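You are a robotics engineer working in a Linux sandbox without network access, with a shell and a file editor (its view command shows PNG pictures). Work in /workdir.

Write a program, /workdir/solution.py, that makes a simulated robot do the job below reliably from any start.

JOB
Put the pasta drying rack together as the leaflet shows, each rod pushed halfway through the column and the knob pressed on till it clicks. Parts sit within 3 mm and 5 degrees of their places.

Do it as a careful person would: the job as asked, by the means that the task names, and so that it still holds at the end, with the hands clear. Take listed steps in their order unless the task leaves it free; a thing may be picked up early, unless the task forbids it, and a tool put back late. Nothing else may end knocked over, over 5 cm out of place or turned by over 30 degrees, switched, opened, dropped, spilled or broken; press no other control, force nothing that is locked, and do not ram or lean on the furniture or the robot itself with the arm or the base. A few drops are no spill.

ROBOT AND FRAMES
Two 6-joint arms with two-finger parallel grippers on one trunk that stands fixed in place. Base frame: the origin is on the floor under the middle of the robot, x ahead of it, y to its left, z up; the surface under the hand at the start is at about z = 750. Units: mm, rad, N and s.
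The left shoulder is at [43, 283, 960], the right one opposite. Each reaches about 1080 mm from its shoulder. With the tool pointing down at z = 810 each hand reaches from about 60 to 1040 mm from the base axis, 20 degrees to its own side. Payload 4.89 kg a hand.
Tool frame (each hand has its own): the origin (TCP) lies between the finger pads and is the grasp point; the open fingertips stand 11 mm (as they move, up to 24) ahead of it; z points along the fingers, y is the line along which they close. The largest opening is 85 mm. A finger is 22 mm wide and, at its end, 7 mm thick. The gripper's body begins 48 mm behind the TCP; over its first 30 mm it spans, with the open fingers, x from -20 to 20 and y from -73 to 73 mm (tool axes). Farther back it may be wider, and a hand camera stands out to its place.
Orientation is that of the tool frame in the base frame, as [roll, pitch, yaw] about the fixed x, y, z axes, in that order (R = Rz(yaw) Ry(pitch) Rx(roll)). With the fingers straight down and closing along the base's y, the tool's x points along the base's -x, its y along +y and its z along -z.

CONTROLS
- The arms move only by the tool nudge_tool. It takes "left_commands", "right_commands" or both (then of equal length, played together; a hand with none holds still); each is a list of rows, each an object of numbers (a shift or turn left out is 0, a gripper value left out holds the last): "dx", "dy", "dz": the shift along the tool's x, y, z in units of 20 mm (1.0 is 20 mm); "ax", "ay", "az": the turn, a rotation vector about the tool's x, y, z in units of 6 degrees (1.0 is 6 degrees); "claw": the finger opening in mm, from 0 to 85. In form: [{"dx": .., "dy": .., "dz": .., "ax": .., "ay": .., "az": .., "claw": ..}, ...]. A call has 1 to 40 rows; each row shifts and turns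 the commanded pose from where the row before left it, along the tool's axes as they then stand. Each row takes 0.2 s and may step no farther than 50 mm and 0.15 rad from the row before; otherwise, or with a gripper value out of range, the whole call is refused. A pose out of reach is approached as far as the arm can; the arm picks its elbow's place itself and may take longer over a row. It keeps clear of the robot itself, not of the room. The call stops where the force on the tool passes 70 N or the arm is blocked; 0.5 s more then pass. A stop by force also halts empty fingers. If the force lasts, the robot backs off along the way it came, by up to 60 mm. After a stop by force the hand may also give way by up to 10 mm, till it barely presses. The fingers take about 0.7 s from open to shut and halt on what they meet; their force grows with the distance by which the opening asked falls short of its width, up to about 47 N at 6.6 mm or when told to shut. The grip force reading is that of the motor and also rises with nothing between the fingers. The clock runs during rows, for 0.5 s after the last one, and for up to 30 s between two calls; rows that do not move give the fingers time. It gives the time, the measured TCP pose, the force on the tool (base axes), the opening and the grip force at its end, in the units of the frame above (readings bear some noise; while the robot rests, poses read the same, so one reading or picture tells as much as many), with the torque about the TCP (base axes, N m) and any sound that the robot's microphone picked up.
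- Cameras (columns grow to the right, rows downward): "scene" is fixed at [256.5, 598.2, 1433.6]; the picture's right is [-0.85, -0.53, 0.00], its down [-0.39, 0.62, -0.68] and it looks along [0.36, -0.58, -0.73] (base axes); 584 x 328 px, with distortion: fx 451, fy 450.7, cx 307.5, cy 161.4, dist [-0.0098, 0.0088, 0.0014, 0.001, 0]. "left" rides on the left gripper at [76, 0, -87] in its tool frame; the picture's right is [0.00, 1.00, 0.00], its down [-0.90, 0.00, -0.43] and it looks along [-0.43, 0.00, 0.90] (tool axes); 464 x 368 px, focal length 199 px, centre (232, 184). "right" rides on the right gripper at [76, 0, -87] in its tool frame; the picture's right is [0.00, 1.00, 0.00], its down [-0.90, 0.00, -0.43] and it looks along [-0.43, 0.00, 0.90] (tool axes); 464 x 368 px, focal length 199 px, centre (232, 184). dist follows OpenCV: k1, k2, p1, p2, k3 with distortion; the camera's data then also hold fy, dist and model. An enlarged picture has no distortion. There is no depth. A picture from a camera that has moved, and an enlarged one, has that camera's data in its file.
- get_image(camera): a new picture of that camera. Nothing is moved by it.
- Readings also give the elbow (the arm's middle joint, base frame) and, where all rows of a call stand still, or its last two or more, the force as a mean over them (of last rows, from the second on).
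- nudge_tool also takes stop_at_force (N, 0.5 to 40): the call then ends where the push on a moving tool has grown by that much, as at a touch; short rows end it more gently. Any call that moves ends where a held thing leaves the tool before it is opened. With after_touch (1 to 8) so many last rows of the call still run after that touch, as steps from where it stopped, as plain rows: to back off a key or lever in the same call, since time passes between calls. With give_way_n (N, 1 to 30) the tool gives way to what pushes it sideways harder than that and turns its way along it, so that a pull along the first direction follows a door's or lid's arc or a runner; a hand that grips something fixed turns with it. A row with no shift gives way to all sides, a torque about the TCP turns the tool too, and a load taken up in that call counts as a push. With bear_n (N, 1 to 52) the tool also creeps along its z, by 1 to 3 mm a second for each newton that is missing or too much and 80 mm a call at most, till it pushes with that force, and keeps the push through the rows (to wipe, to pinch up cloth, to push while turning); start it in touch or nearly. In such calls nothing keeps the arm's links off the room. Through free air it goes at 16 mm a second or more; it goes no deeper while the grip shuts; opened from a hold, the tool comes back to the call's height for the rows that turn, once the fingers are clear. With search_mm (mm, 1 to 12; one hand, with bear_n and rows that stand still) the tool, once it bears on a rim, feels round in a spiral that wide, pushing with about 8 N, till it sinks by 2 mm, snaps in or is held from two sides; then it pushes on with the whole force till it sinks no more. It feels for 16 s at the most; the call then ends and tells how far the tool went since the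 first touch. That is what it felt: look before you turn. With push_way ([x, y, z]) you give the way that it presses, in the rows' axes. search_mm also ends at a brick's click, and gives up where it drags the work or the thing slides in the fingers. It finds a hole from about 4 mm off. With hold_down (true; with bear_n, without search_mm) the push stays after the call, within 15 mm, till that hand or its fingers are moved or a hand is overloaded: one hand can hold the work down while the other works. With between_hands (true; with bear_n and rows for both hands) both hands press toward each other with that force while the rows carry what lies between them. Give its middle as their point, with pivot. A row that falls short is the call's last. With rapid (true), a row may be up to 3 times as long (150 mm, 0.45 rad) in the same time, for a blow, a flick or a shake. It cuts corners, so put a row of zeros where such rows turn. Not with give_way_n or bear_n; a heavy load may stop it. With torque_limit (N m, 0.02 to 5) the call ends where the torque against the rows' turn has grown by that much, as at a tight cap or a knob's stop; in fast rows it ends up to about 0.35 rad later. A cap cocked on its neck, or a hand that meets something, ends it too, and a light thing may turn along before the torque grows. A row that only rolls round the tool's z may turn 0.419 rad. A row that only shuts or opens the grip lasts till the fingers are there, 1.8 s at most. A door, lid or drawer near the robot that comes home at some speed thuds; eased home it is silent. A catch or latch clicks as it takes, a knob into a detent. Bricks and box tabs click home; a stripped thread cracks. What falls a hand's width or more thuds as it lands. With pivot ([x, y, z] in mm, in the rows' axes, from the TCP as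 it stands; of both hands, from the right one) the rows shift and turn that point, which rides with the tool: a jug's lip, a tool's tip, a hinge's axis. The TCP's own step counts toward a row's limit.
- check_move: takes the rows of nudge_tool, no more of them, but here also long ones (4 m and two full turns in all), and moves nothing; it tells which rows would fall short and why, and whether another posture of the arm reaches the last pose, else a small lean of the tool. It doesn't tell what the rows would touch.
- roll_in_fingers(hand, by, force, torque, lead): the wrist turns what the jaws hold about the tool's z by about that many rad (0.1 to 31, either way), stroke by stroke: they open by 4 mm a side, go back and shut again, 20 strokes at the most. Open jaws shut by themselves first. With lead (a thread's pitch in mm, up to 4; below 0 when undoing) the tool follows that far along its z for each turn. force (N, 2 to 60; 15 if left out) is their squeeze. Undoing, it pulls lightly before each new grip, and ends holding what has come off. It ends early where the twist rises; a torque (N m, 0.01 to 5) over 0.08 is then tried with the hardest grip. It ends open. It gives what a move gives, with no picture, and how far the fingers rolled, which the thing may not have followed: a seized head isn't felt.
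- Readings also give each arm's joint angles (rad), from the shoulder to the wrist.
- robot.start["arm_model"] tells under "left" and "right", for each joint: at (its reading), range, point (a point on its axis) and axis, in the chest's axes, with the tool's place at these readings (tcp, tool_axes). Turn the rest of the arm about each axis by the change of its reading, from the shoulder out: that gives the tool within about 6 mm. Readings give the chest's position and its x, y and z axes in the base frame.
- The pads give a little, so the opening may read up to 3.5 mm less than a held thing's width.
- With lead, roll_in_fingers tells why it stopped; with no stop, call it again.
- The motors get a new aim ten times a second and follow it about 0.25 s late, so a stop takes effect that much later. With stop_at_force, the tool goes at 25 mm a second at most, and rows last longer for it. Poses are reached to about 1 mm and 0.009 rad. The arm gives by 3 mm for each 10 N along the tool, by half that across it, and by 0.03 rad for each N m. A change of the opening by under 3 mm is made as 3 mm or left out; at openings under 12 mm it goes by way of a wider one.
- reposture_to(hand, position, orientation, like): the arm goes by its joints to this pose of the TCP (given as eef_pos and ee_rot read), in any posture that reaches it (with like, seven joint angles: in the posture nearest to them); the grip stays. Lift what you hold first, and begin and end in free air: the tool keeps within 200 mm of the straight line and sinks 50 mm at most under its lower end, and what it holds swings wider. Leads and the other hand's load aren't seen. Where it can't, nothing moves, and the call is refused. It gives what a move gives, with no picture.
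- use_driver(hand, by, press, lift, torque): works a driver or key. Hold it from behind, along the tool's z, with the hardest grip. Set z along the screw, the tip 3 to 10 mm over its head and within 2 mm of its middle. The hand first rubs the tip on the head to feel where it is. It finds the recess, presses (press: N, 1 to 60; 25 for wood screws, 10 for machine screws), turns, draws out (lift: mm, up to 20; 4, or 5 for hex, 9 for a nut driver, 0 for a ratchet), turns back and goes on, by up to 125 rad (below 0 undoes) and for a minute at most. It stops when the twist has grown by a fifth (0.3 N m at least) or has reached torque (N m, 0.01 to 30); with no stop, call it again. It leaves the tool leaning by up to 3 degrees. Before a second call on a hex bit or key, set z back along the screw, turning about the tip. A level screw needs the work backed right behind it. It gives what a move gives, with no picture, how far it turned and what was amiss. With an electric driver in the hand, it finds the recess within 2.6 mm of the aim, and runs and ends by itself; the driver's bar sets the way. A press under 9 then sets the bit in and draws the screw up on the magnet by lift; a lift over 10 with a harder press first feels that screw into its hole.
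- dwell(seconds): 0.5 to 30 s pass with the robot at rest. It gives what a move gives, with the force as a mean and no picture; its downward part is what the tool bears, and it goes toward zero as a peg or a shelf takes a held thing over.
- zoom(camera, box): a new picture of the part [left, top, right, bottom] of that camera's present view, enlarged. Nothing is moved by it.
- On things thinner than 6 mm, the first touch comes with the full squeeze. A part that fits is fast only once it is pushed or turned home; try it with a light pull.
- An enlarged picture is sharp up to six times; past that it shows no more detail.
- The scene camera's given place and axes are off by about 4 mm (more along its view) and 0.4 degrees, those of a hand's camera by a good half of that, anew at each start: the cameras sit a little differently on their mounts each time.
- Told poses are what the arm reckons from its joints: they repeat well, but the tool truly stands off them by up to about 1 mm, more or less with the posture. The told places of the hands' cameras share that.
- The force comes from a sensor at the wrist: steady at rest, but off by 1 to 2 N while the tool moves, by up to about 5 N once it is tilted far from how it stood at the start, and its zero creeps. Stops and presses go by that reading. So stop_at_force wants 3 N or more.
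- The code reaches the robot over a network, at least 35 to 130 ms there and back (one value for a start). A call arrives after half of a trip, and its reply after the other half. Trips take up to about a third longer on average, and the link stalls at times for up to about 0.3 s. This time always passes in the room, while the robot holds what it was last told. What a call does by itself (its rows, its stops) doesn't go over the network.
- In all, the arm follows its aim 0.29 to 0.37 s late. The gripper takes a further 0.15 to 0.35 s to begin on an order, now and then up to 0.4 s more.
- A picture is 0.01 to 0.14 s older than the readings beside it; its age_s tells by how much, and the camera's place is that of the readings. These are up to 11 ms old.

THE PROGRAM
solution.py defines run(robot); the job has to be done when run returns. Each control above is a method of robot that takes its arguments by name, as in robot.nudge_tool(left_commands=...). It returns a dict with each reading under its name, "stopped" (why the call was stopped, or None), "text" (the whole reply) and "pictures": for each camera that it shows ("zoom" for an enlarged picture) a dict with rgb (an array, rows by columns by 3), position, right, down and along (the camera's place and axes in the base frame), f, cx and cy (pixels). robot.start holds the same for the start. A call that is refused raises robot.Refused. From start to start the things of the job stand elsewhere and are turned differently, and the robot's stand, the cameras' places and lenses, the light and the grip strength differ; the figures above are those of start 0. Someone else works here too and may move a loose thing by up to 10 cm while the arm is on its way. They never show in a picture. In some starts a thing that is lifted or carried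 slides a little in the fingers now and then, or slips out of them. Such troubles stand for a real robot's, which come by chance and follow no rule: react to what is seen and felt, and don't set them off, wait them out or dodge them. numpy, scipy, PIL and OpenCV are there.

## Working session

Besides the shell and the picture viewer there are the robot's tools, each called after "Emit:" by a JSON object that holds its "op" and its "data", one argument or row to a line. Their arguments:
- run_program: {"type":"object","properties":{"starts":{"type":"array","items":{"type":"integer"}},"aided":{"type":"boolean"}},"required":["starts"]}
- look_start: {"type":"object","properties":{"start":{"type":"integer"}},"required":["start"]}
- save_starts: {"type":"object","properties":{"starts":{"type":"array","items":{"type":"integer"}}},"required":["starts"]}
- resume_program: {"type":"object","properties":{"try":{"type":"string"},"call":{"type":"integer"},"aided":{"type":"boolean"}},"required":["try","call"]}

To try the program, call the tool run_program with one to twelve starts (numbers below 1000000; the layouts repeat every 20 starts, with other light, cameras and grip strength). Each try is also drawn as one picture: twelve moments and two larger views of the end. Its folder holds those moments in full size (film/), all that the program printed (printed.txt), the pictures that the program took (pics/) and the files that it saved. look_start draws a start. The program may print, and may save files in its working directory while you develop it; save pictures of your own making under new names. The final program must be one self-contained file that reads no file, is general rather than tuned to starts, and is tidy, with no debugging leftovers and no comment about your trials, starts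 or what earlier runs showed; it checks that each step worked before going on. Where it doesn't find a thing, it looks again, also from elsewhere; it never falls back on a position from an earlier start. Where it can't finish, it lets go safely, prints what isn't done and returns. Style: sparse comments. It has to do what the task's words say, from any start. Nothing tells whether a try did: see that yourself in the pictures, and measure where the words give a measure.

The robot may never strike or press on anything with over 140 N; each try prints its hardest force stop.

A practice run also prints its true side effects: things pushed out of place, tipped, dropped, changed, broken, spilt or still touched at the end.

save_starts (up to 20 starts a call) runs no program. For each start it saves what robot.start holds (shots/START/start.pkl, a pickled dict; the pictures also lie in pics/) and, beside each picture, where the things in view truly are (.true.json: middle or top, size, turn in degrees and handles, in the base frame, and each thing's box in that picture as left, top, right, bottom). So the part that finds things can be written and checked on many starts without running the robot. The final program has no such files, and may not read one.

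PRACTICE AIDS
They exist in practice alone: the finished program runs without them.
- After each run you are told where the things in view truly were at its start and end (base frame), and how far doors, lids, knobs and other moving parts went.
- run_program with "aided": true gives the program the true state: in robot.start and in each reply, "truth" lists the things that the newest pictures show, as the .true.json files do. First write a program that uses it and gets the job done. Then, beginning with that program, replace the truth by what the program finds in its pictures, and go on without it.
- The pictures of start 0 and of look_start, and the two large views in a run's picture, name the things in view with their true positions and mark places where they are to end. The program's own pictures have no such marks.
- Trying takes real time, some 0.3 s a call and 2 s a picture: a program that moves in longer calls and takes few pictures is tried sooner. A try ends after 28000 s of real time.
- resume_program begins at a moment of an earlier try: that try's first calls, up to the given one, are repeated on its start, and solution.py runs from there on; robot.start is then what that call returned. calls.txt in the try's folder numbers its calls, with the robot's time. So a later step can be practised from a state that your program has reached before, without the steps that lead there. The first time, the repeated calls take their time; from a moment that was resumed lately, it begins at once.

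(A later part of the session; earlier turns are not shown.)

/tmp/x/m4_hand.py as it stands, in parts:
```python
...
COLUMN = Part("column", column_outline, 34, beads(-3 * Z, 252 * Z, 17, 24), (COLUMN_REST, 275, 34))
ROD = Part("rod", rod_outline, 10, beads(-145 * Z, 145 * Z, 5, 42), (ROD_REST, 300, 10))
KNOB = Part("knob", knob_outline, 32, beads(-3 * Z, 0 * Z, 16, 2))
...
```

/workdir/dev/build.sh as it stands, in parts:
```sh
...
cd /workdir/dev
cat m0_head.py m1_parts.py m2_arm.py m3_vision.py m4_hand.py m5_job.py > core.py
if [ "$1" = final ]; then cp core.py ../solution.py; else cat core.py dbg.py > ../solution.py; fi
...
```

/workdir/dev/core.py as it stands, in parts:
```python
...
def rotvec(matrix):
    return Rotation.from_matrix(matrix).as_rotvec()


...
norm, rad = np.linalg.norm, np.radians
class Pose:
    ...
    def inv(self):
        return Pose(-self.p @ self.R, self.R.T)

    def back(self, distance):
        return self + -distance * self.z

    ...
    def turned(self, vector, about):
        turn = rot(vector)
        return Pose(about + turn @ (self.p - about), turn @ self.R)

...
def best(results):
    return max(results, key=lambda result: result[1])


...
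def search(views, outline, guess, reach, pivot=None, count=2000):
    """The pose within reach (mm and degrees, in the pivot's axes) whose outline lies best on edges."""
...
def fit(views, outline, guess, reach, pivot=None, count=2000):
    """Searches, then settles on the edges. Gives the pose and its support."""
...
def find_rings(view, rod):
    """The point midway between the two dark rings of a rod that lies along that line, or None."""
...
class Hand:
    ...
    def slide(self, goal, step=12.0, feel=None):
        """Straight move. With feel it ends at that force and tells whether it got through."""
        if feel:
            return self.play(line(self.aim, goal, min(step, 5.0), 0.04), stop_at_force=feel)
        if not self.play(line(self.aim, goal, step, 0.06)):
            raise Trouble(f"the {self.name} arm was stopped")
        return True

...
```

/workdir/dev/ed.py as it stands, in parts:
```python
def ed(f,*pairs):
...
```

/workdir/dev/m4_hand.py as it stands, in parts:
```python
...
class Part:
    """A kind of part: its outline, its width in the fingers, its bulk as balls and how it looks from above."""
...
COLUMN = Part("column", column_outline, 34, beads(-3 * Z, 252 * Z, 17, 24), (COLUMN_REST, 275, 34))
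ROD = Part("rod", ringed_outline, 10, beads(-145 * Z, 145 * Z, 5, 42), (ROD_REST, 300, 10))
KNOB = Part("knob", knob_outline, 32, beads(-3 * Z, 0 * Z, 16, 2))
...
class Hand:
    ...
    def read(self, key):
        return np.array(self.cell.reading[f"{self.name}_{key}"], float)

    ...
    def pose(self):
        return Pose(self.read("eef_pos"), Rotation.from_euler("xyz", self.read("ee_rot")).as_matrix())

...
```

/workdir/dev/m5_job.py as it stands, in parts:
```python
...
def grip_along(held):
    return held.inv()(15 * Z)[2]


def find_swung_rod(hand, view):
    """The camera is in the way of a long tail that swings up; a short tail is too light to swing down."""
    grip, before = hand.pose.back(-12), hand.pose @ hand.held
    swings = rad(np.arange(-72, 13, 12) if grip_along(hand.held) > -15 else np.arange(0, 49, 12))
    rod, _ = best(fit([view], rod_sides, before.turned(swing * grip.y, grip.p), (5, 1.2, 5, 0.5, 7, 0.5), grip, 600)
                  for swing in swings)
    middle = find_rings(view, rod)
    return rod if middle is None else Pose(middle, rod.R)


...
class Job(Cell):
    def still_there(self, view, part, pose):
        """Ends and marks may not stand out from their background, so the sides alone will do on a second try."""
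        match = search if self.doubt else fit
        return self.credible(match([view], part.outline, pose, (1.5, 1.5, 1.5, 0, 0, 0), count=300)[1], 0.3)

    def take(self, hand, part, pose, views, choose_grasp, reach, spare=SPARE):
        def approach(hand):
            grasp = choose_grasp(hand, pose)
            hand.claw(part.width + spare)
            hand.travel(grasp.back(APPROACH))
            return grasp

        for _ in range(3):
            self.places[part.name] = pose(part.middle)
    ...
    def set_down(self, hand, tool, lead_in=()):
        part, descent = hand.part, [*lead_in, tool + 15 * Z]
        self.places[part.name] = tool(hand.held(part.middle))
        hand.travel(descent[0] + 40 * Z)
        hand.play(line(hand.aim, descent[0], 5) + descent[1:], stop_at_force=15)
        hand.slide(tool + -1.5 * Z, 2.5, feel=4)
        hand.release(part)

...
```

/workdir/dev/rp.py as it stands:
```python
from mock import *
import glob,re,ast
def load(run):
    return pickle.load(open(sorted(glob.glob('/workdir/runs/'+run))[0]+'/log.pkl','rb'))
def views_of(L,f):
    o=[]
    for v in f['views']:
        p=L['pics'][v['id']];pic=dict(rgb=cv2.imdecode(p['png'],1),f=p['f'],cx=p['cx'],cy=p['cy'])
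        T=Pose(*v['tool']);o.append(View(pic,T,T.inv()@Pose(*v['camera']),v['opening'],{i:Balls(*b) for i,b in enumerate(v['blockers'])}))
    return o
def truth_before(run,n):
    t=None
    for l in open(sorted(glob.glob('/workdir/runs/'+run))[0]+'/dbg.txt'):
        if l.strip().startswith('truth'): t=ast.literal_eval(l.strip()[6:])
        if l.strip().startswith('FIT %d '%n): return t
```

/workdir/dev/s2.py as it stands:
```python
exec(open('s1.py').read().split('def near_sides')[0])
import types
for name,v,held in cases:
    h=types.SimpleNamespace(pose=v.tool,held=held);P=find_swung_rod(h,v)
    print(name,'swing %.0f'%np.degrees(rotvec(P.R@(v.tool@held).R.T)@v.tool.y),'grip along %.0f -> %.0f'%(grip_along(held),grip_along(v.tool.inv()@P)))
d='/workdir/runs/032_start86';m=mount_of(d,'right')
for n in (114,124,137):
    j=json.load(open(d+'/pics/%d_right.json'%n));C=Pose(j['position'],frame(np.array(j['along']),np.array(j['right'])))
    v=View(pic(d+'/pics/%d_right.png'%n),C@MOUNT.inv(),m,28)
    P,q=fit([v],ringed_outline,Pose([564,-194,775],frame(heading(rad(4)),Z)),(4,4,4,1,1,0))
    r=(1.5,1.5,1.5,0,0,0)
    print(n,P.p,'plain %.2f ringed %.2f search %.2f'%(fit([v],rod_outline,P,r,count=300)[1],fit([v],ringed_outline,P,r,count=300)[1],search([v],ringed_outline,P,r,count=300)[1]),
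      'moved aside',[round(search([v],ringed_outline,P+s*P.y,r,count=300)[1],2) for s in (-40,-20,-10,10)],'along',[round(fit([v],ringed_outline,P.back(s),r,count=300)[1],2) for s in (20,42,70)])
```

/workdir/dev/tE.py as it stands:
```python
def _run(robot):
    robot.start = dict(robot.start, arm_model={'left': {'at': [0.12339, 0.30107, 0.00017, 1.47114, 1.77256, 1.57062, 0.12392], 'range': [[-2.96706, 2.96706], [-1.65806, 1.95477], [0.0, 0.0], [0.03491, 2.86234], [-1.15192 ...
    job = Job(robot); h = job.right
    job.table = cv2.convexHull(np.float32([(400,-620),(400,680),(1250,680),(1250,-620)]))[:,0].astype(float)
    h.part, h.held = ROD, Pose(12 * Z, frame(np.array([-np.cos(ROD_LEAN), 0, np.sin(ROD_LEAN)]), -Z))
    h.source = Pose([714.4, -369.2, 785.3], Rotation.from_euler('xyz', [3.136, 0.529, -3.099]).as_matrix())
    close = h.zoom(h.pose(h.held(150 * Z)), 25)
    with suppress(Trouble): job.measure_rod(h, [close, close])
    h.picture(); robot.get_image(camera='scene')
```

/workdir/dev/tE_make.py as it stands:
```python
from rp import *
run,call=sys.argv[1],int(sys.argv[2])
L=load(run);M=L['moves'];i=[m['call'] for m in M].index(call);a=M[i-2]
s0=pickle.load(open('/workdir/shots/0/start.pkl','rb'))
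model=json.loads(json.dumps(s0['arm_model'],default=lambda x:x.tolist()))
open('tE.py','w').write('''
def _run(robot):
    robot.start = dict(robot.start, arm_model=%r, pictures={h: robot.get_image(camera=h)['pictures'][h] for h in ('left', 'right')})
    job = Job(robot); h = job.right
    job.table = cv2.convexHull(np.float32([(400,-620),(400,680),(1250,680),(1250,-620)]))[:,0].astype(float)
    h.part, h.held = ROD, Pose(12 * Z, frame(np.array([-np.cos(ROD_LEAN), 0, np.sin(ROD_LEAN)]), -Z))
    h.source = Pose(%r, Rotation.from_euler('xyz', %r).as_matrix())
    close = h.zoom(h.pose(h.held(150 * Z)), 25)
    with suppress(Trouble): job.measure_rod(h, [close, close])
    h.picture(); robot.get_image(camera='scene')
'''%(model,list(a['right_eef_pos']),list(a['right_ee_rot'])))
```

```bash
cd /workdir/dev && cat m0_head.py m1_parts.py; cat dbg.py; cat ed.py
```

```text
"""Assembles the pasta drying rack: column into the foot, six rods from the bottom up, then the knob."""
from contextlib import suppress
from copy import copy
from functools import partial
from itertools import product

import cv2
import numpy as np
from scipy import ndimage
from scipy.spatial.distance import cdist
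from scipy.spatial.transform import Rotation

X, Y, Z = np.eye(3)


def unit(v):
    v = np.asarray(v, float)
    return v / np.maximum(np.linalg.norm(v, axis=-1, keepdims=True), 1e-12)


def rot(vector):
    return Rotation.from_rotvec(vector).as_matrix()


def rotvec(matrix):
    return Rotation.from_matrix(matrix).as_rotvec()


def heading(angle):
    return np.array([np.cos(angle), np.sin(angle), 0.0])


def slanted(slant, bearing):
    return np.cos(slant) * Z + np.sin(slant) * heading(bearing)


def circle(count):
    return np.arange(count) * 2 * np.pi / count


def azimuth(v):
    return float(np.arctan2(v[1], v[0]))


def wrap(angle, period=2 * np.pi):
    return (angle + period / 2) % period - period / 2


def between(a, b):
    return float(np.arccos(np.clip(unit(a) @ unit(b), -1, 1)))


def frame(z, x):
    z = unit(z)
    x = unit(x - z * (x @ z))
    return np.c_[x, np.cross(z, x), z]


norm, rad = np.linalg.norm, np.radians


class Pose:
    def __init__(self, p=(0, 0, 0), R=None):
        self.p = np.array(p, float)
        self.R = np.eye(3) if R is None else np.array(R, float)
        self.x, self.y, self.z = self.R.T

    def __matmul__(self, other):
        return Pose(self(other.p), self.R @ other.R)

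    def __call__(self, points):
        return np.asarray(points, float) @ self.R.T + self.p

    def __add__(self, shift):
        return Pose(self.p + shift, self.R)

    def inv(self):
        return Pose(-self.p @ self.R, self.R.T)

    def back(self, distance):
        return self + -distance * self.z

    def apart(self, other, lever=100.0):
        return norm(self.p - other.p) + lever * norm(rotvec(self.R @ other.R.T))

    def turned(self, vector, about):
        turn = rot(vector)
        return Pose(about + turn @ (self.p - about), turn @ self.R)

    def nudged(self, six):
        return self @ Pose(six[:3], rot(six[3:6]))

    def toward(self, other, share):
        return Pose(self.p + share * (other.p - self.p), rot(share * rotvec(other.R @ self.R.T)) @ self.R)


# ---------------------------------------------------------------- parts
# Turned parts have their axis along z. The column's origin is its shoulder, the foot's the mouth of its mortise.

TABLE = 750.0
FOOT_HALF, FOOT_THICK = 85.0, 24.0
MORTISE_ENDS = np.array([[(x, y, 0) for x in (-9.5, -8.5, 8.5, 9.5)] for y in range(-5, 6)])
COLUMN_RADIUS, COLUMN_TOP, PEG, TENON = 17.0, 260.0, 9.0, 20.0
ROD_HALF, ROD_RADIUS, ROD_RINGS, HOLE_RADIUS = 150.0, 5.0, 21.0, 5.25
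HOLES = [Pose([0, 0, 140 + 20 * k], frame(heading(rad(105 + 30 * k)), Z)) for k in range(6)]
KNOB_BASE, KNOB_LYING = 19.0, rad(80)
KNOB_SEAT = Pose((COLUMN_TOP + KNOB_BASE) * Z)

COLUMN_PROFILE = np.array([(0, 0), (0, 17), (260, 17), (260, 5), (269, 4.8), (269, 0)])
ROD_PROFILE = np.array([(-150, 0), (-150, 3.2), (-145.5, 5), (145.5, 5), (150, 3.2), (150, 0)])
KNOB_PROFILE = np.array([(-19, 0), (-19, 12.8), (-10.2, 12.8), (-10.2, 12.3), (-7.5, 13.9), (-3, 16), (3.5, 16),
                         (9, 13.2), (12.6, 9.6), (14, 2.7), (14, 0)])
TRAY_RAILS, TRAY_PITCH = 90.0, 40.0
LEAFLET_HALF, LEAFLET_SLOPE = 210.0, np.array([136.0, 0, 265.0])

MOUNT = Pose([75.8, 0, -86.6], frame(np.array([-0.4303, 0, 0.9027]), Y))
OPEN_GRIPPER_EDGES = np.array([
    (4.9, -42.5, 11.05, -6.4, -42.5, 11.0), (-10.25, -42.5, 6.6, -10.3, -42.5, -24.5),
    (9.6, -48.6, 10.4, 9.85, -44.7, 9.5), (16.7, -28.65, -49.5, 16.5, -20.4, -59.05),
    (10.15, -14.3, -47.8, 10.15, -7.8, -47.8), (10.3, -6.4, -48.3, 10.1, -1.05, -49.65),
    (7.6, -55.4, -5.3, 7.7, -55.4, -20.75), (7.3, -62.35, -31.35, 6.9, -68.05, -32.85),
    (12.4, -72.8, -36.9, 12.55, -73.45, -40.0), (11.05, -49.1, 6.8, 11.05, -49.15, 1.5)])


# An outline has one row for each edge point that the eye sees: its place, its tangent,
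# and 1 where it belongs to a telling feature (an end, a hole) rather than to a long side.

def straight(a, b, spacing=5.0, telling=0):
    a, b = np.asarray(a, float), np.asarray(b, float)
    count = max(int(norm(b - a) / spacing), 2)
    points = a + np.outer((np.arange(count) + 0.5) / count, b - a)
    return np.c_[points, np.tile(np.r_[unit(b - a), telling], (count, 1))]


def ring(z, radius, count=36):
    out = np.array([heading(a) for a in circle(count)])
    return np.c_[radius * out + z * Z, np.cross(Z, out), np.ones(count)]


def turned_outline(profile, eye, spacing):
    normals = unit(np.diff(profile, axis=0)[:, ::-1] * [-1, 1])
    parts = []
    for i, (nz, nr) in enumerate(normals):
        (z0, r0), (z1, r1) = profile[i:i + 2]
        graze = (nr * r0 - nz * (eye[2] - z0)) / max(nr * norm(eye[:2]), 1e-9)
        if abs(graze) < 1:
            for side in (-1, 1):
                out = heading(azimuth(eye) + side * np.arccos(graze))
                parts.append(straight(r0 * out + z0 * Z, r1 * out + z1 * Z, spacing, z1 - z0 < 20))
        pz, pr = normals[i - 1]
        if i and pr * nz - pz * nr > 0:
            rim = ring(z0, r0)
            outward = rim[:, :2] @ eye[:2] / r0 - r0
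            before, after = pr * outward + pz * (eye[2] - z0) > 0, nr * outward + nz * (eye[2] - z0) > 0
            parts.append(rim[before | after if pr * nr + pz * nz < 0.2 else before ^ after])
    outline = np.vstack(parts)
    sight = outline[:, None, :3] + unit(eye - outline[:, :3])[:, None] * np.arange(1.0, 36, 1.5)[:, None]
    solid = np.interp(sight[..., 2], *profile.T, left=0, right=0)
    return outline[(norm(sight[..., :2], axis=-1) > solid - 0.1).all(1)]


def rod_outline(eye):
    return turned_outline(ROD_PROFILE, eye, 4.0)


def rod_sides(eye):
    outline = rod_outline(eye)
    return outline[np.abs(outline[:, 2]) < ROD_HALF - 10]


def ringed_outline(eye, spacing=4.0):
    rings = np.vstack([ring(side * ROD_RINGS, ROD_RADIUS) for side in (-1, 1)])
    return np.vstack([turned_outline(ROD_PROFILE, eye, spacing), rings[unit(rings[:, :2]) @ unit(eye[:2]) > 0.5]])


def rod_tail(eye):
    outline = ringed_outline(eye, 2.0)
    return outline[norm(outline[:, :3] - eye, axis=1) < 125]


def spokes_outline(eye):
    parts = [(hole, rod_outline(hole.inv()(eye))) for hole in HOLES]
    return np.vstack([np.c_[hole(rows[:, :3]), rows[:, 3:6] @ hole.R.T, rows[:, 6]][np.abs(rows[:, 2]) > 50]
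                      for hole, rows in parts])


def knob_height(axis):
    return (KNOB_PROFILE @ [-axis[2], norm(axis[:2])]).max()


def knob_outline(eye):
    outline = turned_outline(KNOB_PROFILE, eye, 2.0)
    return np.vstack([outline, ring(-KNOB_BASE, 5.2, 16)]) if unit(eye + KNOB_BASE * Z)[2] < -0.4 else outline


def shaft_outline(eye):
    return turned_outline(COLUMN_PROFILE, eye, 4.0)


def column_outline(eye):
    parts = [shaft_outline(eye)]
    for hole in HOLES:
        for side in (-1, 1):
            rim = ring(0, HOLE_RADIUS, 24)
            rim[:, 2] = side * np.sqrt(COLUMN_RADIUS ** 2 - rim[:, 1] ** 2)
            points = hole(rim[:, :3])
            rim[:, :6] = np.c_[points, unit(np.roll(points, 1, 0) - np.roll(points, -1, 0))]
            parts.append(rim[(unit(points * [1, 1, 0]) * unit(eye - points)).sum(1) > 0.4])
    return np.vstack(parts)


def foot_outline(eye):
    parts = []
    for out in (X, Y, -X, -Y):
        middle, along = (FOOT_HALF - 0.3) * out, (FOOT_HALF - 4) * np.cross(Z, out)
        if eye @ out > FOOT_HALF:
            middle = middle - FOOT_THICK * Z
        parts.append(straight(middle - along, middle + along, telling=1))
    return np.vstack(parts)


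def gripper_outline(eye):
    edges = np.vstack([OPEN_GRIPPER_EDGES, OPEN_GRIPPER_EDGES * [1, -1, 1, 1, -1, 1]])
    return np.vstack([straight(*MOUNT.inv()(edge.reshape(2, 3)), norm(edge[3:] - edge[:3]) / 8.5, 1) for edge in edges])


# ======== dev only ========
import pickle as _pk, sys as _sys, time as _time, traceback as _tb
from PIL import Image as _Im
np.set_printoptions(suppress=True, linewidth=200, precision=1)
_S = dict(n=0, call=0, ims=[], truth=None)
def _log(*a):
    with open('dbg.txt', 'a') as f: print(*a, file=f)
def _six(a, b):
    d = a.inv() @ b
    return np.r_[d.p, np.degrees(rotvec(d.R))]
def _where():
    f = _sys._getframe(2); o = []
    while f and len(o) < 3:
        n = f.f_code.co_name
        if n not in ('send', 'play', '<genexpr>', '<listcomp>', 'picture', 'f', '<lambda>', 'with_either', '_play2', 'fit_fitted', '_rod_offset'): o.append(n)
        f = f.f_back
    return '<'.join(o)
_fit = fit
def fit(views, outline, guess, reach, pivot=None, count=2000):
    P, q = _fit(views, outline, guess, reach, pivot, count)
    _S['n'] += 1; pv = pivot or guess
    _log('  FIT %d %s %s q=%.2f' % (_S['n'], _where(), outline.__name__[:-8], q), 'd', _six(pv, P @ guess.inv() @ pv), 'at', P.p, 'z', P.z.round(3).tolist())
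    for v in views:
        im = v.rgb.astype(np.uint8).copy()
        for u in v.project(P(v.visible(outline, P)[:, :3])): cv2.circle(im, (int(round(u[0])), int(round(u[1]))), 1, (0, 80, 255), -1)
        cv2.putText(im, '%d %s %.2f' % (_S['n'], _where()[:30], q), (3, 16), 0, .55, (255, 0, 255), 2)
        _S['ims'].append(im)
    _Im.fromarray(np.hstack(_S['ims'][-len(views):])).save('fit%03d.jpg' % _S['n'], quality=88); _S['ims'] = []
    pp = lambda p: None if p is None else (p.p, p.R)
    _S.setdefault('fits', []).append(dict(n=_S['n'], where=_where(), outline=outline.__name__, guess=pp(guess), reach=reach, pivot=pp(pivot), count=count, got=pp(P), q=q,
        views=[dict(id=v.pid, tool=pp(v.tool), camera=pp(v.camera), opening=v.opening, blockers=[(b.centres, b.radii) for b in v.blockers.values()]) for v in views]))
    return P, q
_sup = support
def support(views, outline, pose, shifts=None):
    if shifts is not None: return _sup(views, outline, pose, shifts)
    q = _sup(views, outline, pose); _log('  SUP', _where(), outline.__name__[:-8], 'q=%.2f' % q); return q
_vi = View.__init__
def _view_init(self, picture, *a, **k):
    _vi(self, picture, *a, **k); self.pid = picture.get('pid')
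View.__init__ = _view_init
def _trouble_init(self, *a):
    Exception.__init__(self, *a); _log('  TROUBLE', a, _where())
Trouble.__init__ = _trouble_init
class _Spy:
    def __init__(s, r):
        s.r = r; s.start = r.start; s.Refused = r.Refused; s.pics = {}
        for c, p in r.start['pictures'].items(): s.keep(p, '0' + c)
    def keep(s, p, pid):
        p['pid'] = pid; s.pics[pid] = dict(png=cv2.imencode('.png', p['rgb'])[1], f=p['f'], cx=p['cx'], cy=p['cy'])
    def __getattr__(s, name):
        def f(**k):
            _S['call'] += 1
            l = getattr(s.r, name)(**k)
            if name == 'nudge_tool':
                h = 'left' if 'left_commands' in k else 'right'; o = 'right' if h == 'left' else 'left'
                _log('%d t=%.0f %s %s n=%d' % (_S['call'], l['time'], h[0].upper(), _where(), len(k[h + '_commands'])), l[h + '_eef_pos'], 'F', l[h + '_ft_force'], 'w', l[h + '_grip_width'],
                      ('Fo %s' % l[o + '_ft_force']) if norm(l[o + '_ft_force']) > 4 else '', ('STOP ' + l['stopped'][:110]) if l['stopped'] else '', ('HEARD ' + str(l['heard'])) if l.get('heard') else '')
                _S.setdefault('moves', []).append(dict(call=_S['call'], hand=h, rows=k[h + '_commands'], **{n: l[n] for n in l if n.endswith(('angles', 'eef_pos', 'ee_rot', 'width', 'force', 'moment'))}))
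            for p in (l.get('pictures') or {}).values(): s.keep(p, _S['call'])
            if l.get('truth') and name != 'nudge_tool':
                _S['truth'] = l['truth']; _log('    truth', [(t['name'][-4:], *map(int, t['centre']), int(t['yaw']), t['tilt']) for t in l['truth'] if 'board' not in t['name'] and 'leaf' not in t['name'] and not ('rod' in t['name'] and t['centre'][2] == 775)])
            return l
        return f
_ro = Job.rod_offset
def _rod_offset(self, k, hand):
    o = _ro(self, k, hand); t = _S['truth']; h = self.rack @ HOLES[k]; tr = ''
    if t:
        c = [x for x in t if x['name'] == 'rack column']; r = [x for x in t if x['name'] == 'drying rod' and abs(x['centre'][2] - h.p[2]) < 8]
        if c and r: tr = 'true %.1f' % ((np.array(r[0]['centre']) - c[0]['centre']) @ h.z)
    _log('  OFFSET', k + 1, o if o is None else round(o, 1), tr, _where()); return o
Job.rod_offset = _rod_offset
_spot = Cell.spot
def _spot2(self, part, view):
    o = _spot(self, part, view); v = view; pp = lambda p: (p.p, p.R)
    _log('  SPOT', v.pid, part.name, [(round(float(s), 2), int(p.p[0]), int(p.p[1]), int(np.degrees(azimuth(p.z)))) for s, p in o[:9]])
    _S.setdefault('spots', {})[v.pid] = dict(views=[dict(id=v.pid, tool=pp(v.tool), camera=pp(v.camera), opening=v.opening, blockers=[(b.centres, b.radii) for b in v.blockers.values()])])
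    return o
Cell.spot = _spot2
_run = run
def run(robot):
    spy = _Spy(robot); t = _time.process_time()
    try: _run(spy)
    except Exception as e: _log('CRASH', _tb.format_exc()); print('CRASH', repr(e))
    _log('cpu', round(_time.process_time() - t), 'calls', _S['call'], 'pics', len(spy.pics))
    _pk.dump(dict(pics=spy.pics, fits=_S.get('fits'), moves=_S.get('moves'), spots=_S.get('spots')), open('log.pkl', 'wb'))
def ed(f,*pairs):
    s=open('/workdir/dev/'+f).read()
    for a,b in zip(pairs[::2],pairs[1::2]):
        if isinstance(a,tuple):
            i=s.index(a[0]);j=s.index(a[1],i) if a[1] else len(s);s=s[:i]+b+s[j:]
        else:
            assert s.count(a)==1,(s.count(a),a);s=s.replace(a,b)
    open('/workdir/dev/'+f,'w').write(s)
```

```bash
cd /workdir/dev && python3 s1.py 2>&1 | cut -c1-200 && python3 s2.py 2>&1 | cut -c1-220; python3 -c "
from PIL import Image
im=Image.open('/workdir/pics/m.png');print(im.size)"
```

```text
89:313 along 2 best -55 q 0.81 | -60:0.80 -58:0.79 -57:0.80 -55:0.81 -31:0.48 -11:0.41 -2:0.28 19:0.00 24:0.00 42:0.79 46:0.67 54:0.73 76:0.41
89:278 along 2 best -3 q 0.59 | -70:0.26 -58:0.27 -45:0.31 -32:0.36 -18:0.44 -3:0.59 -2:0.59 7:0.55 24:0.00 38:0.54 41:0.39 56:0.33 64:0.38
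start77:59 along 1 best -57 q 0.91 | -56:0.91 -55:0.88 -54:0.88 -47:0.88 -44:0.84 -20:0.59 -8:0.45 1:0.26 28:0.56 43:0.59 53:0.45 69:0.47 79:0.54
start45:84 along 2 best -51 q 0.85 | -56:0.83 -55:0.83 -54:0.83 -53:0.85 -51:0.85 -24:0.61 -15:0.49 -8:0.43 13:0.29 47:0.64 47:0.55 74:0.67 87:0.73
start80:62 along 1 best -3 q 0.79 | -67:0.47 -59:0.46 -49:0.45 -25:0.57 -23:0.53 -2:0.79 -2:0.78 -1:0.79 23:0.00 33:0.63 41:0.40 50:0.34 66:0.23
start78:86 along -57 best 29 q 0.70 | -72:0.18 -59:0.21 -47:0.08 -35:0.13 -23:0.16 -11:0.09 0:0.10 20:0.00 24:0.00 28:0.70 52:0.41 57:0.29 71:0.16
start82:70 along -60 best 8 q 0.93 | -73:0.19 -60:0.17 -48:0.17 -37:0.27 -28:0.33 -16:0.29 7:0.93 7:0.93 17:0.00 25:0.51 47:0.17 61:0.14 72:0.09
start83:49 along -56 best 38 q 0.60 | -71:0.22 -61:0.23 -50:0.27 -38:0.20 -25:0.33 -11:0.40 -7:0.44 -4:0.44 24:0.00 34:0.37 38:0.60 61:0.23 68:0.21
89:313 swing -55 grip along 2 -> 119
89:278 swing -3 grip along 2 -> 1
start77:59 swing -57 grip along 1 -> 45
start45:84 swing -51 grip along 2 -> 10
start80:62 swing -3 grip along 1 -> 1
start78:86 swing 29 grip along -57 -> -56
start82:70 swing 8 grip along -60 -> -59
start83:49 swing 38 grip along -56 -> -54
114 [ 562.95 -193.3   775.98] plain 0.29 ringed 0.24 search 0.56 moved aside [np.float64(0.04), np.float64(-0.04), np.float64(0.28), np.float64(0.28)] along [0.12, 0.17, 0.07]
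124 [ 561.66 -193.52  774.92] plain 0.18 ringed 0.27 search 0.59 moved aside [np.float64(0.04), np.float64(0.01), np.float64(0.29), np.float64(0.27)] along [0.15, 0.24, 0.04]
137 [ 561.72 -193.68  775.5 ] plain 0.41 ringed 0.27 search 0.63 moved aside [np.float64(0.03), np.float64(-0.0), np.float64(0.29), np.float64(0.27)] along [0.15, 0.15, 0.07]
(1600, 368)
```

View /workdir/pics/m.png

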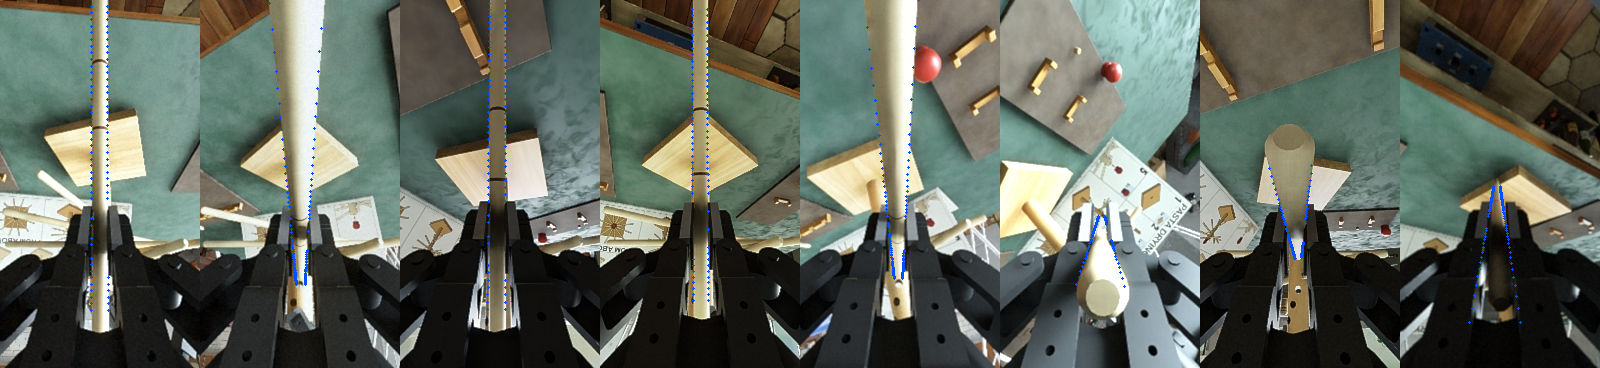

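```bash
cd /workdir/dev && cat > s3.py <<'EOF'
exec(open('s1.py').read().split('def near_sides')[0])
import types,time
def fsr(hand, view):
    grip, before = hand.pose.back(-12), hand.pose @ hand.held
    swings = rad(np.arange(-72, 13, 12) if grip_along(hand.held) > -15 else np.arange(0, 49, 12))
    rod, _ = best(fit([view], rod_sides, before.turned(swing * grip.y, grip.p), (5, 1.2, 5, 0.5, 7, 0.5), grip, 600)
                  for swing in swings)
    pivot = Pose(grip.p, rod.R)
    R=[search([view], ringed_outline, rod.back(slid), (4, 0.5, 9, 0.3, 5, 0), pivot, 800) for slid in range(0, 106, 15)]
    print('   ',[(round(grip_along(hand.pose.inv()@p)),round(q,2)) for p,q in R])
    return best(R)[0]
for name,v,held in cases:
    t=time.time()
    h=types.SimpleNamespace(pose=v.tool,held=held);P=fsr(h,v)
    print(name,'swing %.0f'%np.degrees(rotvec(P.R@(v.tool@held).R.T)@v.tool.y),'grip along %.0f -> %.0f'%(grip_along(held),grip_along(v.tool.inv()@P)),'t %.1f'%(time.time()-t))
EOF
python3 s3.py 2>&1 | sed 's/np.float64//g' | cut -c1-200
```

```text
    [(7, (0.24)), (7, (0.23)), (40, (0.37)), (39, (0.38)), (50, (0.08)), (80, (0.66)), (82, (0.66)), (118, (0.35))]
89:313 swing -59 grip along 2 -> 80 t 0.4
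    [(4, (0.44)), (8, (0.41)), (38, (0.43)), (49, (0.44)), (51, (0.42)), (79, (0.36)), (94, (0.39)), (103, (0.37))]
89:278 swing -4 grip along 2 -> 49 t 0.4
    [(6, (0.64)), (6, (0.64)), (28, (0.46)), (47, (0.82)), (47, (0.79)), (68, (0.41)), (88, (0.65)), (92, (0.59))]
start77:59 swing -57 grip along 1 -> 47 t 0.4
    [(9, (0.64)), (9, (0.6)), (33, (0.42)), (51, (0.81)), (53, (0.79)), (86, (0.27)), (92, (0.58)), (94, (0.48))]
start45:84 swing -53 grip along 2 -> 51 t 0.4
    [(3, (0.5)), (7, (0.48)), (30, (0.41)), (49, (0.45)), (52, (0.42)), (78, (0.34)), (94, (0.4)), (107, (0.38))]
start80:62 swing -1 grip along 1 -> 3 t 0.4
    [(-62, (0.45)), (-47, (0.53)), (-38, (0.52)), (-12, (0.38)), (5, (0.4)), (25, (0.45)), (32, (0.45)), (48, (0.47))]
start78:86 swing 25 grip along -57 -> -47 t 0.4
    [(-59, (0.7)), (-51, (0.59)), (-35, (0.59)), (-15, (0.58)), (6, (0.56)), (12, (0.58)), (26, (0.55)), (37, (0.54))]
start82:70 swing 8 grip along -60 -> -59 t 0.4
    [(-62, (0.29)), (-42, (0.25)), (-18, (0.27)), (-2, (0.31)), (9, (0.32)), (15, (0.33)), (40, (0.34)), (46, (0.35))]
start83:49 swing 35 grip along -56 -> 46 t 0.4
```

```bash
cd /workdir/dev && python3 - <<'EOF'
from ed import ed
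ed('m5_job.py',
'''    middle = find_rings(view, rod)
    return rod if middle is None else Pose(middle, rod.R)
''',
'''    slides = [search([view], ringed_outline, rod.back(slid), (4, 0.5, 9, 0.3, 5, 0), Pose(grip.p, rod.R), 800)
              for slid in range(0, 106, 15)]
    return best((pose, score - 0.001 * norm(pose.p - rod.p)) for pose, score in slides)[0]
''',
('    def still_there','    def take('),
'''    def still_there(self, view, part, pose):
        """A pale end may not stand out from what lies behind it, so a looser match will do on a second try."""
        reach = 1.5, 1.5, 1.5, 0, 0, 0
        return (fit([view], part.outline, pose, reach, count=300)[1] > 0.3
                or self.doubt and search([view], part.outline, pose, reach, count=300)[1] > 0.4)

''')
ed('m4_hand.py','ROD = Part("rod", ringed_outline,','ROD = Part("rod", rod_outline,')
EOF
./build.sh; sed -i 's/search(\[v\],ringed_outline/search([v],rod_outline/g; s/fit(\[v\],ringed_outline,P.back(s),r,count=300)/search([v],rod_outline,P.back(s),r,count=300)/' s2.py; python3 s2.py | sed 's/np.float64//g'; diff <(sed -n '/def take/,/def fetch/p' bak32/solution.py) <(sed -n '/def take/,/def fetch/p' core.py)
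```

```text
2029 ../solution.py
89:313 swing -59 grip along 2 -> 80
89:278 swing -1 grip along 2 -> 4
start77:59 swing -57 grip along 1 -> 47
start45:84 swing -53 grip along 2 -> 51
start80:62 swing -1 grip along 1 -> 3
start78:86 swing 25 grip along -57 -> -47
start82:70 swing 8 grip along -60 -> -59
start83:49 swing 35 grip along -56 -> -62
114 [ 562.95 -193.3   775.98] plain 0.29 ringed 0.24 search 0.61 moved aside [(0.03), (-0.03), (0.43), (0.41)] along [(0.63), (0.62), (0.49)]
124 [ 561.66 -193.52  774.92] plain 0.18 ringed 0.27 search 0.64 moved aside [(0.03), (0.01), (0.43), (0.4)] along [(0.61), (0.6), (0.48)]
137 [ 561.72 -193.68  775.5 ] plain 0.41 ringed 0.27 search 0.72 moved aside [(0.02), (0.03), (0.44), (0.38)] along [(0.64), (0.59), (0.49)]
14c14
<             if fit([near], part.outline, pose, (1.5, 1.5, 1.5, 0, 0, 0), count=300)[1] < 0.3:
---
>             if not self.still_there(near, part, pose):
27c27
<         hand.part, hand.held, hand.source = part, hand.pose.inv() @ pose, hand.pose
---
>         hand.part, hand.held, hand.source = part, hand.pose.inv() @ pose, (hand.pose, pose(part.middle))
```

```bash
cd /workdir/dev && python3 - <<'EOF'
from ed import ed
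ed('m5_job.py','pose, reach, count=300)[1] > 0.4)','pose, reach, count=300)[1] > 0.5)')
ed('tE_make.py',"""    close = h.zoom""","""    h.source = (h.source, h.source(h.held.p))
    close = h.zoom""")
EOF
./build.sh; python3 tE_make.py 028_start45 183 && cat core.py dbg.py tE.py > ../solution.py; tail -12 tE.py | cut -c1-200; grep -n "" /workdir/runs/032_start89/calls.txt | sed -n '296,330p' | cut -c1-160
```

```text
2029 ../solution.py

def _run(robot):
    robot.start = dict(robot.start, arm_model={'left': {'at': [0.12339, 0.30107, 0.00017, 1.47114, 1.77256, 1.57062, 0.12392], 'range': [[-2.96706, 2.96706], [-1.65806, 1.95477], [0.0, 0.0], [0.03491,
    job = Job(robot); h = job.right
    job.table = cv2.convexHull(np.float32([(400,-620),(400,680),(1250,680),(1250,-620)]))[:,0].astype(float)
    h.part, h.held = ROD, Pose(12 * Z, frame(np.array([-np.cos(ROD_LEAN), 0, np.sin(ROD_LEAN)]), -Z))
    h.source = Pose([714.4, -369.2, 785.3], Rotation.from_euler('xyz', [3.136, 0.529, -3.099]).as_matrix())
    h.source = (h.source, h.source(h.held.p))
    close = h.zoom(h.pose(h.held(150 * Z)), 25)
    with suppress(Trouble): job.measure_rod(h, [close, close])
    h.picture(); robot.get_image(camera='scene')
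296:296 663.8 s zoom
297:297 665.6 s nudge_tool
298:298 665.6 s zoom
299:299 665.7 s get_image
300:300 668.2 s nudge_tool
301:301 669.5 s nudge_tool
302:302 672.7 s nudge_tool
303:303 676.4 s nudge_tool
304:304 678.1 s nudge_tool
305:305 681.8 s nudge_tool
306:306 683.5 s nudge_tool
307:307 684.9 s nudge_tool
308:308 688.4 s nudge_tool
309:309 690.1 s nudge_tool
310:310 692.4 s nudge_tool
311:311 697.2 s nudge_tool
312:312 699.3 s nudge_tool
313:313 699.4 s zoom
314:314 701.2 s nudge_tool
315:315 703.6 s nudge_tool
316:316 707.5 s nudge_tool
317:317 710.9 s nudge_tool
318:318 712.9 s nudge_tool
319:319 712.9 s get_image
320:320 713.1 s zoom
321:321 716.4 s nudge_tool
322:322 716.5 s zoom
323:323 720.5 s nudge_tool
324:324 725.4 s nudge_tool
325:325 725.5 s zoom
326:326 727.1 s nudge_tool
327:327 729.9 s nudge_tool
328:328 731.8 s nudge_tool
329:329 734.3 s nudge_tool
330:330 741.0 s nudge_tool
```

Emit:
{"op": "resume_program", "data": {
  "try": "028_start45",
  "call": 183
}}

```text
start 45: the program ran to its end; ended at 424 s after 6 calls; force stops 0; side effects: drier column is still touched; drier rod5 is still touched; picture: runs/033_start45/film.png
truly, at the start (base frame, mm): pasta rack foot middle [647.0, -9.0, 762.0], turned -26.0 degrees; rack column middle [728.0, 262.0, 783.0], turned -92.0 degrees; drying rod middle [715.0, -210.0, 775.0], turned 2.0 degrees; drying rod middle [716.0, -250.0, 775.0], turned 2.0 degrees; drying rod middle [718.0, -290.0, 775.0], turned 2.0 degrees; drying rod middle [720.0, -330.0, 775.0], turned 2.0 degrees; drying rod middle [722.0, -370.0, 775.0], turned 2.0 degrees; drying rod middle [723.0, -410.0, 775.0], turned 2.0 degrees; rack knob middle [645.0, 323.0, 774.0], turned -117.0 degrees; rod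 board middle [719.0, -310.0, 763.0], turned -88.0 degrees; column board middle [729.0, 279.0, 762.0], turned -92.0 degrees
truly, at the end (base frame, mm): pasta rack foot middle [647.0, -9.0, 762.0], turned -26.0 degrees; rack column middle [647.0, -8.0, 899.0], turned 154.0 degrees; drying rod middle [646.0, -9.0, 913.0], turned 78.0 degrees; drying rod middle [646.0, -7.0, 933.0], turned 109.0 degrees; drying rod middle [647.0, -8.0, 953.0], turned 139.0 degrees; drying rod middle [647.0, -8.0, 973.0], turned -11.0 degrees; drying rod middle [460.0, -72.0, 987.0], turned 19.0 degrees; drying rod middle [723.0, -409.0, 775.0], turned 2.0 degrees; rack knob middle [645.0, 323.0, 774.0], turned -117.0 degrees; column board middle [729.0, 279.0, 762.0], turned -92.0 degrees; pasta rack leaflet middle [1014.0, -48.0, 883.0], turned -93.0 degrees; rod board middle [719.0, -309.0, 763.0], turned -88.0 degrees
```

```bash
cd /workdir/runs/033_start45; cut -c1-200 dbg.txt | tail -30; cat printed.txt | head
```

```text
  FIT 1 find_held<measure_rod<_run  q=0.58 d [-0.6 -0.   0.8 -0.   0.2 -0. ] at [458.4 -72.6 987.1] z [0.943, 0.332, 0.006]
  FIT 2 measure_rod<_run<run ringed q=1.00 d [-0.  0.  0.  0.  0.  0.] at [458.7 -72.3 986.3] z [0.942, 0.334, -0.003]
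  SUP measure_rod<_run<run rod q=1.00
  FIT 3 find_held<measure_rod<_run  q=0.58 d [-0.6 -0.   0.8 -0.   0.2 -0. ] at [458.4 -72.6 987.1] z [0.943, 0.332, 0.006]
  FIT 4 find_held<measure_rod<_run  q=0.58 d [-0.5 -0.   0.8 -0.   0.5 -0. ] at [458.2 -72.7 987.2] z [0.943, 0.332, 0.007]
  FIT 5 measure_rod<_run<run ringed q=1.00 d [-0.  0.  0.  0.  0.  0.] at [458.7 -72.3 986.3] z [0.942, 0.334, -0.003]
  SUP measure_rod<_run<run rod q=1.00
cpu 1 calls 6 pics 6
```

```bash
cd /workdir/runs; ls -d 029* 030* ; for d in 029* 030*; do echo $d; cut -c1-170 $d/dbg.txt | tail -14; done; cd ../dev; python3 tE_make.py 028_start77 110 && cat core.py dbg.py tE.py > ../solution.py
```

```text
029_start77
030_start45
029_start77
  FIT 13 find_held<measure_rod<_run  q=0.08 d [ 0.4 -0.   0.4  0.   0.   0. ] at [ 477.2 -197.   936.4] z [0.365, 0.668, -0.649]
5 t=267 R travel<set_down<put_back n=21 [559.1, -311.3, 974.8] F [-0.1, 0.8, 1.2] w 9.6   
6 t=270 R slide<set_down<put_back n=37 [559.4, -311.5, 933.3] F [0.9, 0.4, 1.2] w 9.6  STOP stopped in row 11 (right hand): the force on the tool changed by as much as wa
7 t=272 R slide<lay_flat<set_down n=5 [558.3, -311.5, 964.0] F [0.2, 0.5, 0.5] w 9.6   
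8 t=279 R slide<lay_flat<set_down n=32 [409.8, -299.2, 964.7] F [0.9, 0.8, 0.6] w 9.6   
9 t=281 R slide<lay_flat<set_down n=8 [409.5, -299.5, 934.5] F [0.5, 0.9, 1.7] w 9.6   
10 t=291 R lay_flat<set_down<put_back n=36 [554.6, -312.4, 807.1] F [1.4, 1.5, 4.5] w 9.6   
11 t=294 R slide<set_down<put_back n=11 [557.1, -312.7, 787.0] F [2.3, 1.4, 6.2] w 9.6   
12 t=297 R claw<release<set_down n=3 [556.9, -312.7, 786.9] F [0.4, 0.8, 1.6] w 28.0   
13 t=299 R slide<release<set_down n=8 [526.6, -310.0, 837.9] F [0.5, 0.4, 0.8] w 28.0   
  TROUBLE ('the rod has swung in the fingers',) measure_rod<_run<run
    truth [('foot', 566, -33, 762, -103, 0), ('lumn', 566, -33, 899, -104, 0), (' rod', 566, -33, 913, 2, 15), (' rod', 565, -33, 933, 31, 15), ('knob', 600, 324, 774, -4
    truth [('foot', 566, -33, 762, -103, 0), ('lumn', 566, -33, 899, -104, 0), (' rod', 566, -33, 913, 2, 15), (' rod', 565, -33, 933, 31, 15), ('knob', 600, 324, 774, -4
cpu 2 calls 15 pics 6
030_start45
  FIT 13 find_held<measure_rod<_run  q=0.00 d [-1.5 -0.  -0.4 -0.   0.8 -0. ] at [474.  -67.5 996.1] z [0.846, 0.293, -0.445]
5 t=430 R travel<set_down<put_back n=23 [715.7, -367.6, 993.1] F [0.0, -1.4, -0.3] w 9.5   
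6 t=433 R slide<set_down<put_back n=40 [715.8, -367.3, 940.1] F [0.2, -1.4, 0.2] w 9.5  STOP stopped in row 14 (right hand): the force on the tool changed by as much as w
7 t=435 R slide<lay_flat<set_down n=5 [715.5, -367.9, 970.3] F [-0.2, -1.8, -0.4] w 9.5   
8 t=442 R slide<lay_flat<set_down n=33 [561.7, -374.7, 970.3] F [0.9, -1.7, 0.4] w 9.5   
9 t=445 R slide<lay_flat<set_down n=8 [561.8, -374.9, 940.0] F [0.2, -1.5, 0.5] w 9.5   
10 t=455 R lay_flat<set_down<put_back n=36 [714.7, -367.0, 806.5] F [1.2, -2.1, 3.4] w 9.5   
11 t=457 R slide<set_down<put_back n=11 [715.6, -367.6, 791.9] F [0.2, -3.1, 1.0] w 9.5  STOP stopped in row 8 (right hand): the force on the tool changed by as much as w
12 t=459 R claw<release<set_down n=3 [715.2, -366.7, 791.8] F [0.0, -2.0, 0.8] w 28.5   
13 t=461 R slide<release<set_down n=8 [685.3, -368.4, 844.1] F [0.4, -1.4, 0.1] w 28.5   
  TROUBLE ('the rod has swung in the fingers',) measure_rod<_run<run
    truth [('foot', 647, -9, 762, -26, 0), ('lumn', 647, -8, 899, 154, 0), (' rod', 646, -9, 913, 78, 15), (' rod', 646, -7, 933, 109, 15), (' rod', 647, -8, 953, 139, 15
    truth [('foot', 647, -9, 762, -26, 0), ('lumn', 647, -8, 899, 154, 0), (' rod', 646, -9, 913, 78, 15), (' rod', 646, -7, 933, 109, 15), (' rod', 647, -8, 953, 139, 15
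cpu 2 calls 15 pics 6
```

Emit:
{"op": "resume_program", "data": {
  "try": "028_start77",
  "call": 110
}}

```text
start 77: the program ran to its end; ended at 284 s after 11 calls; force stops 0; side effects: drier column is still touched; picture: runs/034_start77/film.png
truly, at the start (base frame, mm): pasta rack foot middle [566.0, -33.0, 762.0], turned -103.0 degrees; rack column middle [548.0, 258.0, 783.0], turned -81.0 degrees; drying rod middle [571.0, -232.0, 775.0], turned -6.0 degrees; drying rod middle [567.0, -271.0, 775.0], turned -6.0 degrees; drying rod middle [563.0, -311.0, 775.0], turned -6.0 degrees; drying rod middle [559.0, -351.0, 775.0], turned -6.0 degrees; drying rod middle [555.0, -391.0, 775.0], turned -6.0 degrees; drying rod middle [551.0, -431.0, 775.0], turned -6.0 degrees; rack knob middle [600.0, 324.0, 774.0], turned -45.0 degrees; column board middle [546.0, 275.0, 762.0], turned -81.0 degrees; rod board middle [561.0, -332.0, 763.0], turned -96.0 degrees; pasta rack leaflet middle [877.0, 46.0, 883.0], turned -90.0 degrees
truly, at the end (base frame, mm): pasta rack foot middle [566.0, -33.0, 762.0], turned -103.0 degrees; rack column middle [566.0, -33.0, 899.0], turned -104.0 degrees; drying rod middle [566.0, -33.0, 913.0], turned 2.0 degrees; drying rod middle [565.0, -33.0, 933.0], turned 31.0 degrees; drying rod middle [546.0, -310.0, 775.0], turned -6.0 degrees; drying rod middle [559.0, -351.0, 775.0], turned -6.0 degrees; drying rod middle [555.0, -391.0, 775.0], turned -6.0 degrees; drying rod middle [551.0, -431.0, 775.0], turned -6.0 degrees; rack knob middle [600.0, 324.0, 774.0], turned -45.0 degrees; rod board middle [561.0, -332.0, 763.0], turned -96.0 degrees; pasta rack leaflet middle [877.0, 46.0, 883.0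], turned -90.0 degrees; column board middle [546.0, 275.0, 762.0], turned -81.0 degrees
```

```bash
cd /workdir/runs; cut -c1-170 034_start77/dbg.txt | tail -9; ls 032_start89 | head; ls 032_start89/pics | sed -n '1,400p' | grep png | tail -32 | tr '\n' ' '; ls ../shots; cd ../dev; python3 tE_make.py 028_start45 183 && cat core.py dbg.py tE.py > ../solution.py
```

```text
  FIT 12 best<find_swung_rod<measure_rod r q=0.51 d [ 0.5 -0.8  1.4 -0.  -6.5 -0. ] at [ 473.2 -205.4  945.8] z [0.477, 0.871, 0.118]
  FIT 13 best<find_swung_rod<measure_rod r q=0.44 d [-1.1 -0.6 -1.5 -0.3 -8.7 -0.4] at [ 473.1 -205.4  949.1] z [0.472, 0.88, -0.052]
5 t=267 R travel<set_down<lay_back n=23 [455.2, -301.9, 989.4] F [0.4, 0.6, 1.1] w 9.6   
6 t=278 R set_down<lay_back<put_back n=37 [582.9, -314.3, 802.9] F [1.2, 0.2, 4.6] w 9.6   
7 t=280 R slide<set_down<lay_back n=9 [583.0, -314.5, 799.1] F [0.3, 0.9, 1.0] w 9.6  STOP stopped in row 4 (right hand): the force on the tool changed by as much as was 
8 t=282 R claw<release<set_down n=3 [582.8, -314.5, 799.1] F [0.5, 0.5, 0.9] w 28.0   
9 t=284 R slide<release<set_down n=8 [552.5, -311.0, 850.9] F [0.3, 0.8, 1.1] w 28.0   
  TROUBLE ('the rod has swung in the fingers',) measure_rod<_run<run
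cpu 2 calls 11 pics 6
calls.txt
film
film.png
pics
printed.txt
solution.py
254_right.png 255_zoom.png 257_zoom.png 261_right.png 269_left.png 275_zoom.png 277_zoom.png 278_right.png 295_zoom.png 297_right.png 298_zoom.png 300_zoom.png 303_right.png 310_zoom.png 312_zoom.png 313_right.png 324_right.png 325_zoom.png 328_right.png 330_right.png 337_left.png 342_zoom.png 344_zoom.png 345_right.png 360_zoom.png 366_left.png 367_zoom.png 369_zoom.png 373_zoom.png 379_zoom.png 392_zoom.png 394_zoom.png 0
1
10
11
12
13
14
15
16
17
18
19
2
20
21
22
23
24
25
26
27
28
29
3
30
31
32
33
34
35
36
37
38
39
4
5
6
7
8
9
```

Emit:
{"op": "resume_program", "data": {
  "try": "028_start45",
  "call": 185
}}

```text
start 45: the program ran to its end; ended at 424 s after 6 calls; force stops 0; side effects: drier column is still touched; drier rod5 is still touched; picture: runs/035_start45/film.png
truly, at the start (base frame, mm): pasta rack foot middle [647.0, -9.0, 762.0], turned -26.0 degrees; rack column middle [728.0, 262.0, 783.0], turned -92.0 degrees; drying rod middle [715.0, -210.0, 775.0], turned 2.0 degrees; drying rod middle [716.0, -250.0, 775.0], turned 2.0 degrees; drying rod middle [718.0, -290.0, 775.0], turned 2.0 degrees; drying rod middle [720.0, -330.0, 775.0], turned 2.0 degrees; drying rod middle [722.0, -370.0, 775.0], turned 2.0 degrees; drying rod middle [723.0, -410.0, 775.0], turned 2.0 degrees; rack knob middle [645.0, 323.0, 774.0], turned -117.0 degrees; rod board middle [719.0, -310.0, 763.0], turned -88.0 degrees; column board middle [729.0, 279.0, 762.0], turned -92.0 degrees
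truly, at the end (base frame, mm): pasta rack foot middle [647.0, -9.0, 762.0], turned -26.0 degrees; rack column middle [647.0, -8.0, 899.0], turned 154.0 degrees; drying rod middle [646.0, -9.0, 913.0], turned 78.0 degrees; drying rod middle [646.0, -7.0, 933.0], turned 109.0 degrees; drying rod middle [647.0, -8.0, 953.0], turned 139.0 degrees; drying rod middle [647.0, -8.0, 973.0], turned -11.0 degrees; drying rod middle [460.0, -72.0, 987.0], turned 19.0 degrees; drying rod middle [723.0, -409.0, 775.0], turned 2.0 degrees; rack knob middle [645.0, 323.0, 774.0], turned -117.0 degrees; column board middle [729.0, 279.0, 762.0], turned -92.0 degrees; pasta rack leaflet middle [1014.0, -48.0, 883.0], turned -93.0 degrees; rod board middle [719.0, -309.0, 763.0], turned -88.0 degrees
```

```bash
cd /workdir/dev; python3 - <<'EOF'
from ed import ed
ed('m5_job.py','hand.slide(tool + -1.5 * Z, 2.5, feel=4)','hand.slide(tool + -1.5 * Z, 2.5, feel=10 if lead_in else 4)')
EOF
./build.sh; python3 - <<'EOF'
import json,glob
for f in ['303_right','300_zoom']:
    print(json.load(open('/workdir/runs/032_start89/pics/%s.json'%f)))
EOF
python3 tE_make.py 028_start45 183 && cat core.py dbg.py tE.py > ../solution.py
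```

```text
2029 ../solution.py
{'position': [559.2, -481.1, 876.0], 'right': [-0.0149, 0.9999, -0.0035], 'down': [0.5674, 0.0114, 0.8234], 'along': [0.8233, 0.0103, -0.5676], 'f': 199.2, 'cx': 232.0, 'cy': 184.0, 'age_s': 0.026}
{'position': [706.6, -698.0, 1085.7], 'right': [0.6346, -0.6313, -0.4457], 'down': [-0.743, -0.6572, -0.127], 'along': [-0.2128, 0.4118, -0.8861], 'f': 400.1, 'cx': 223.0, 'cy': 305.5, 'age_s': 0.052}
```

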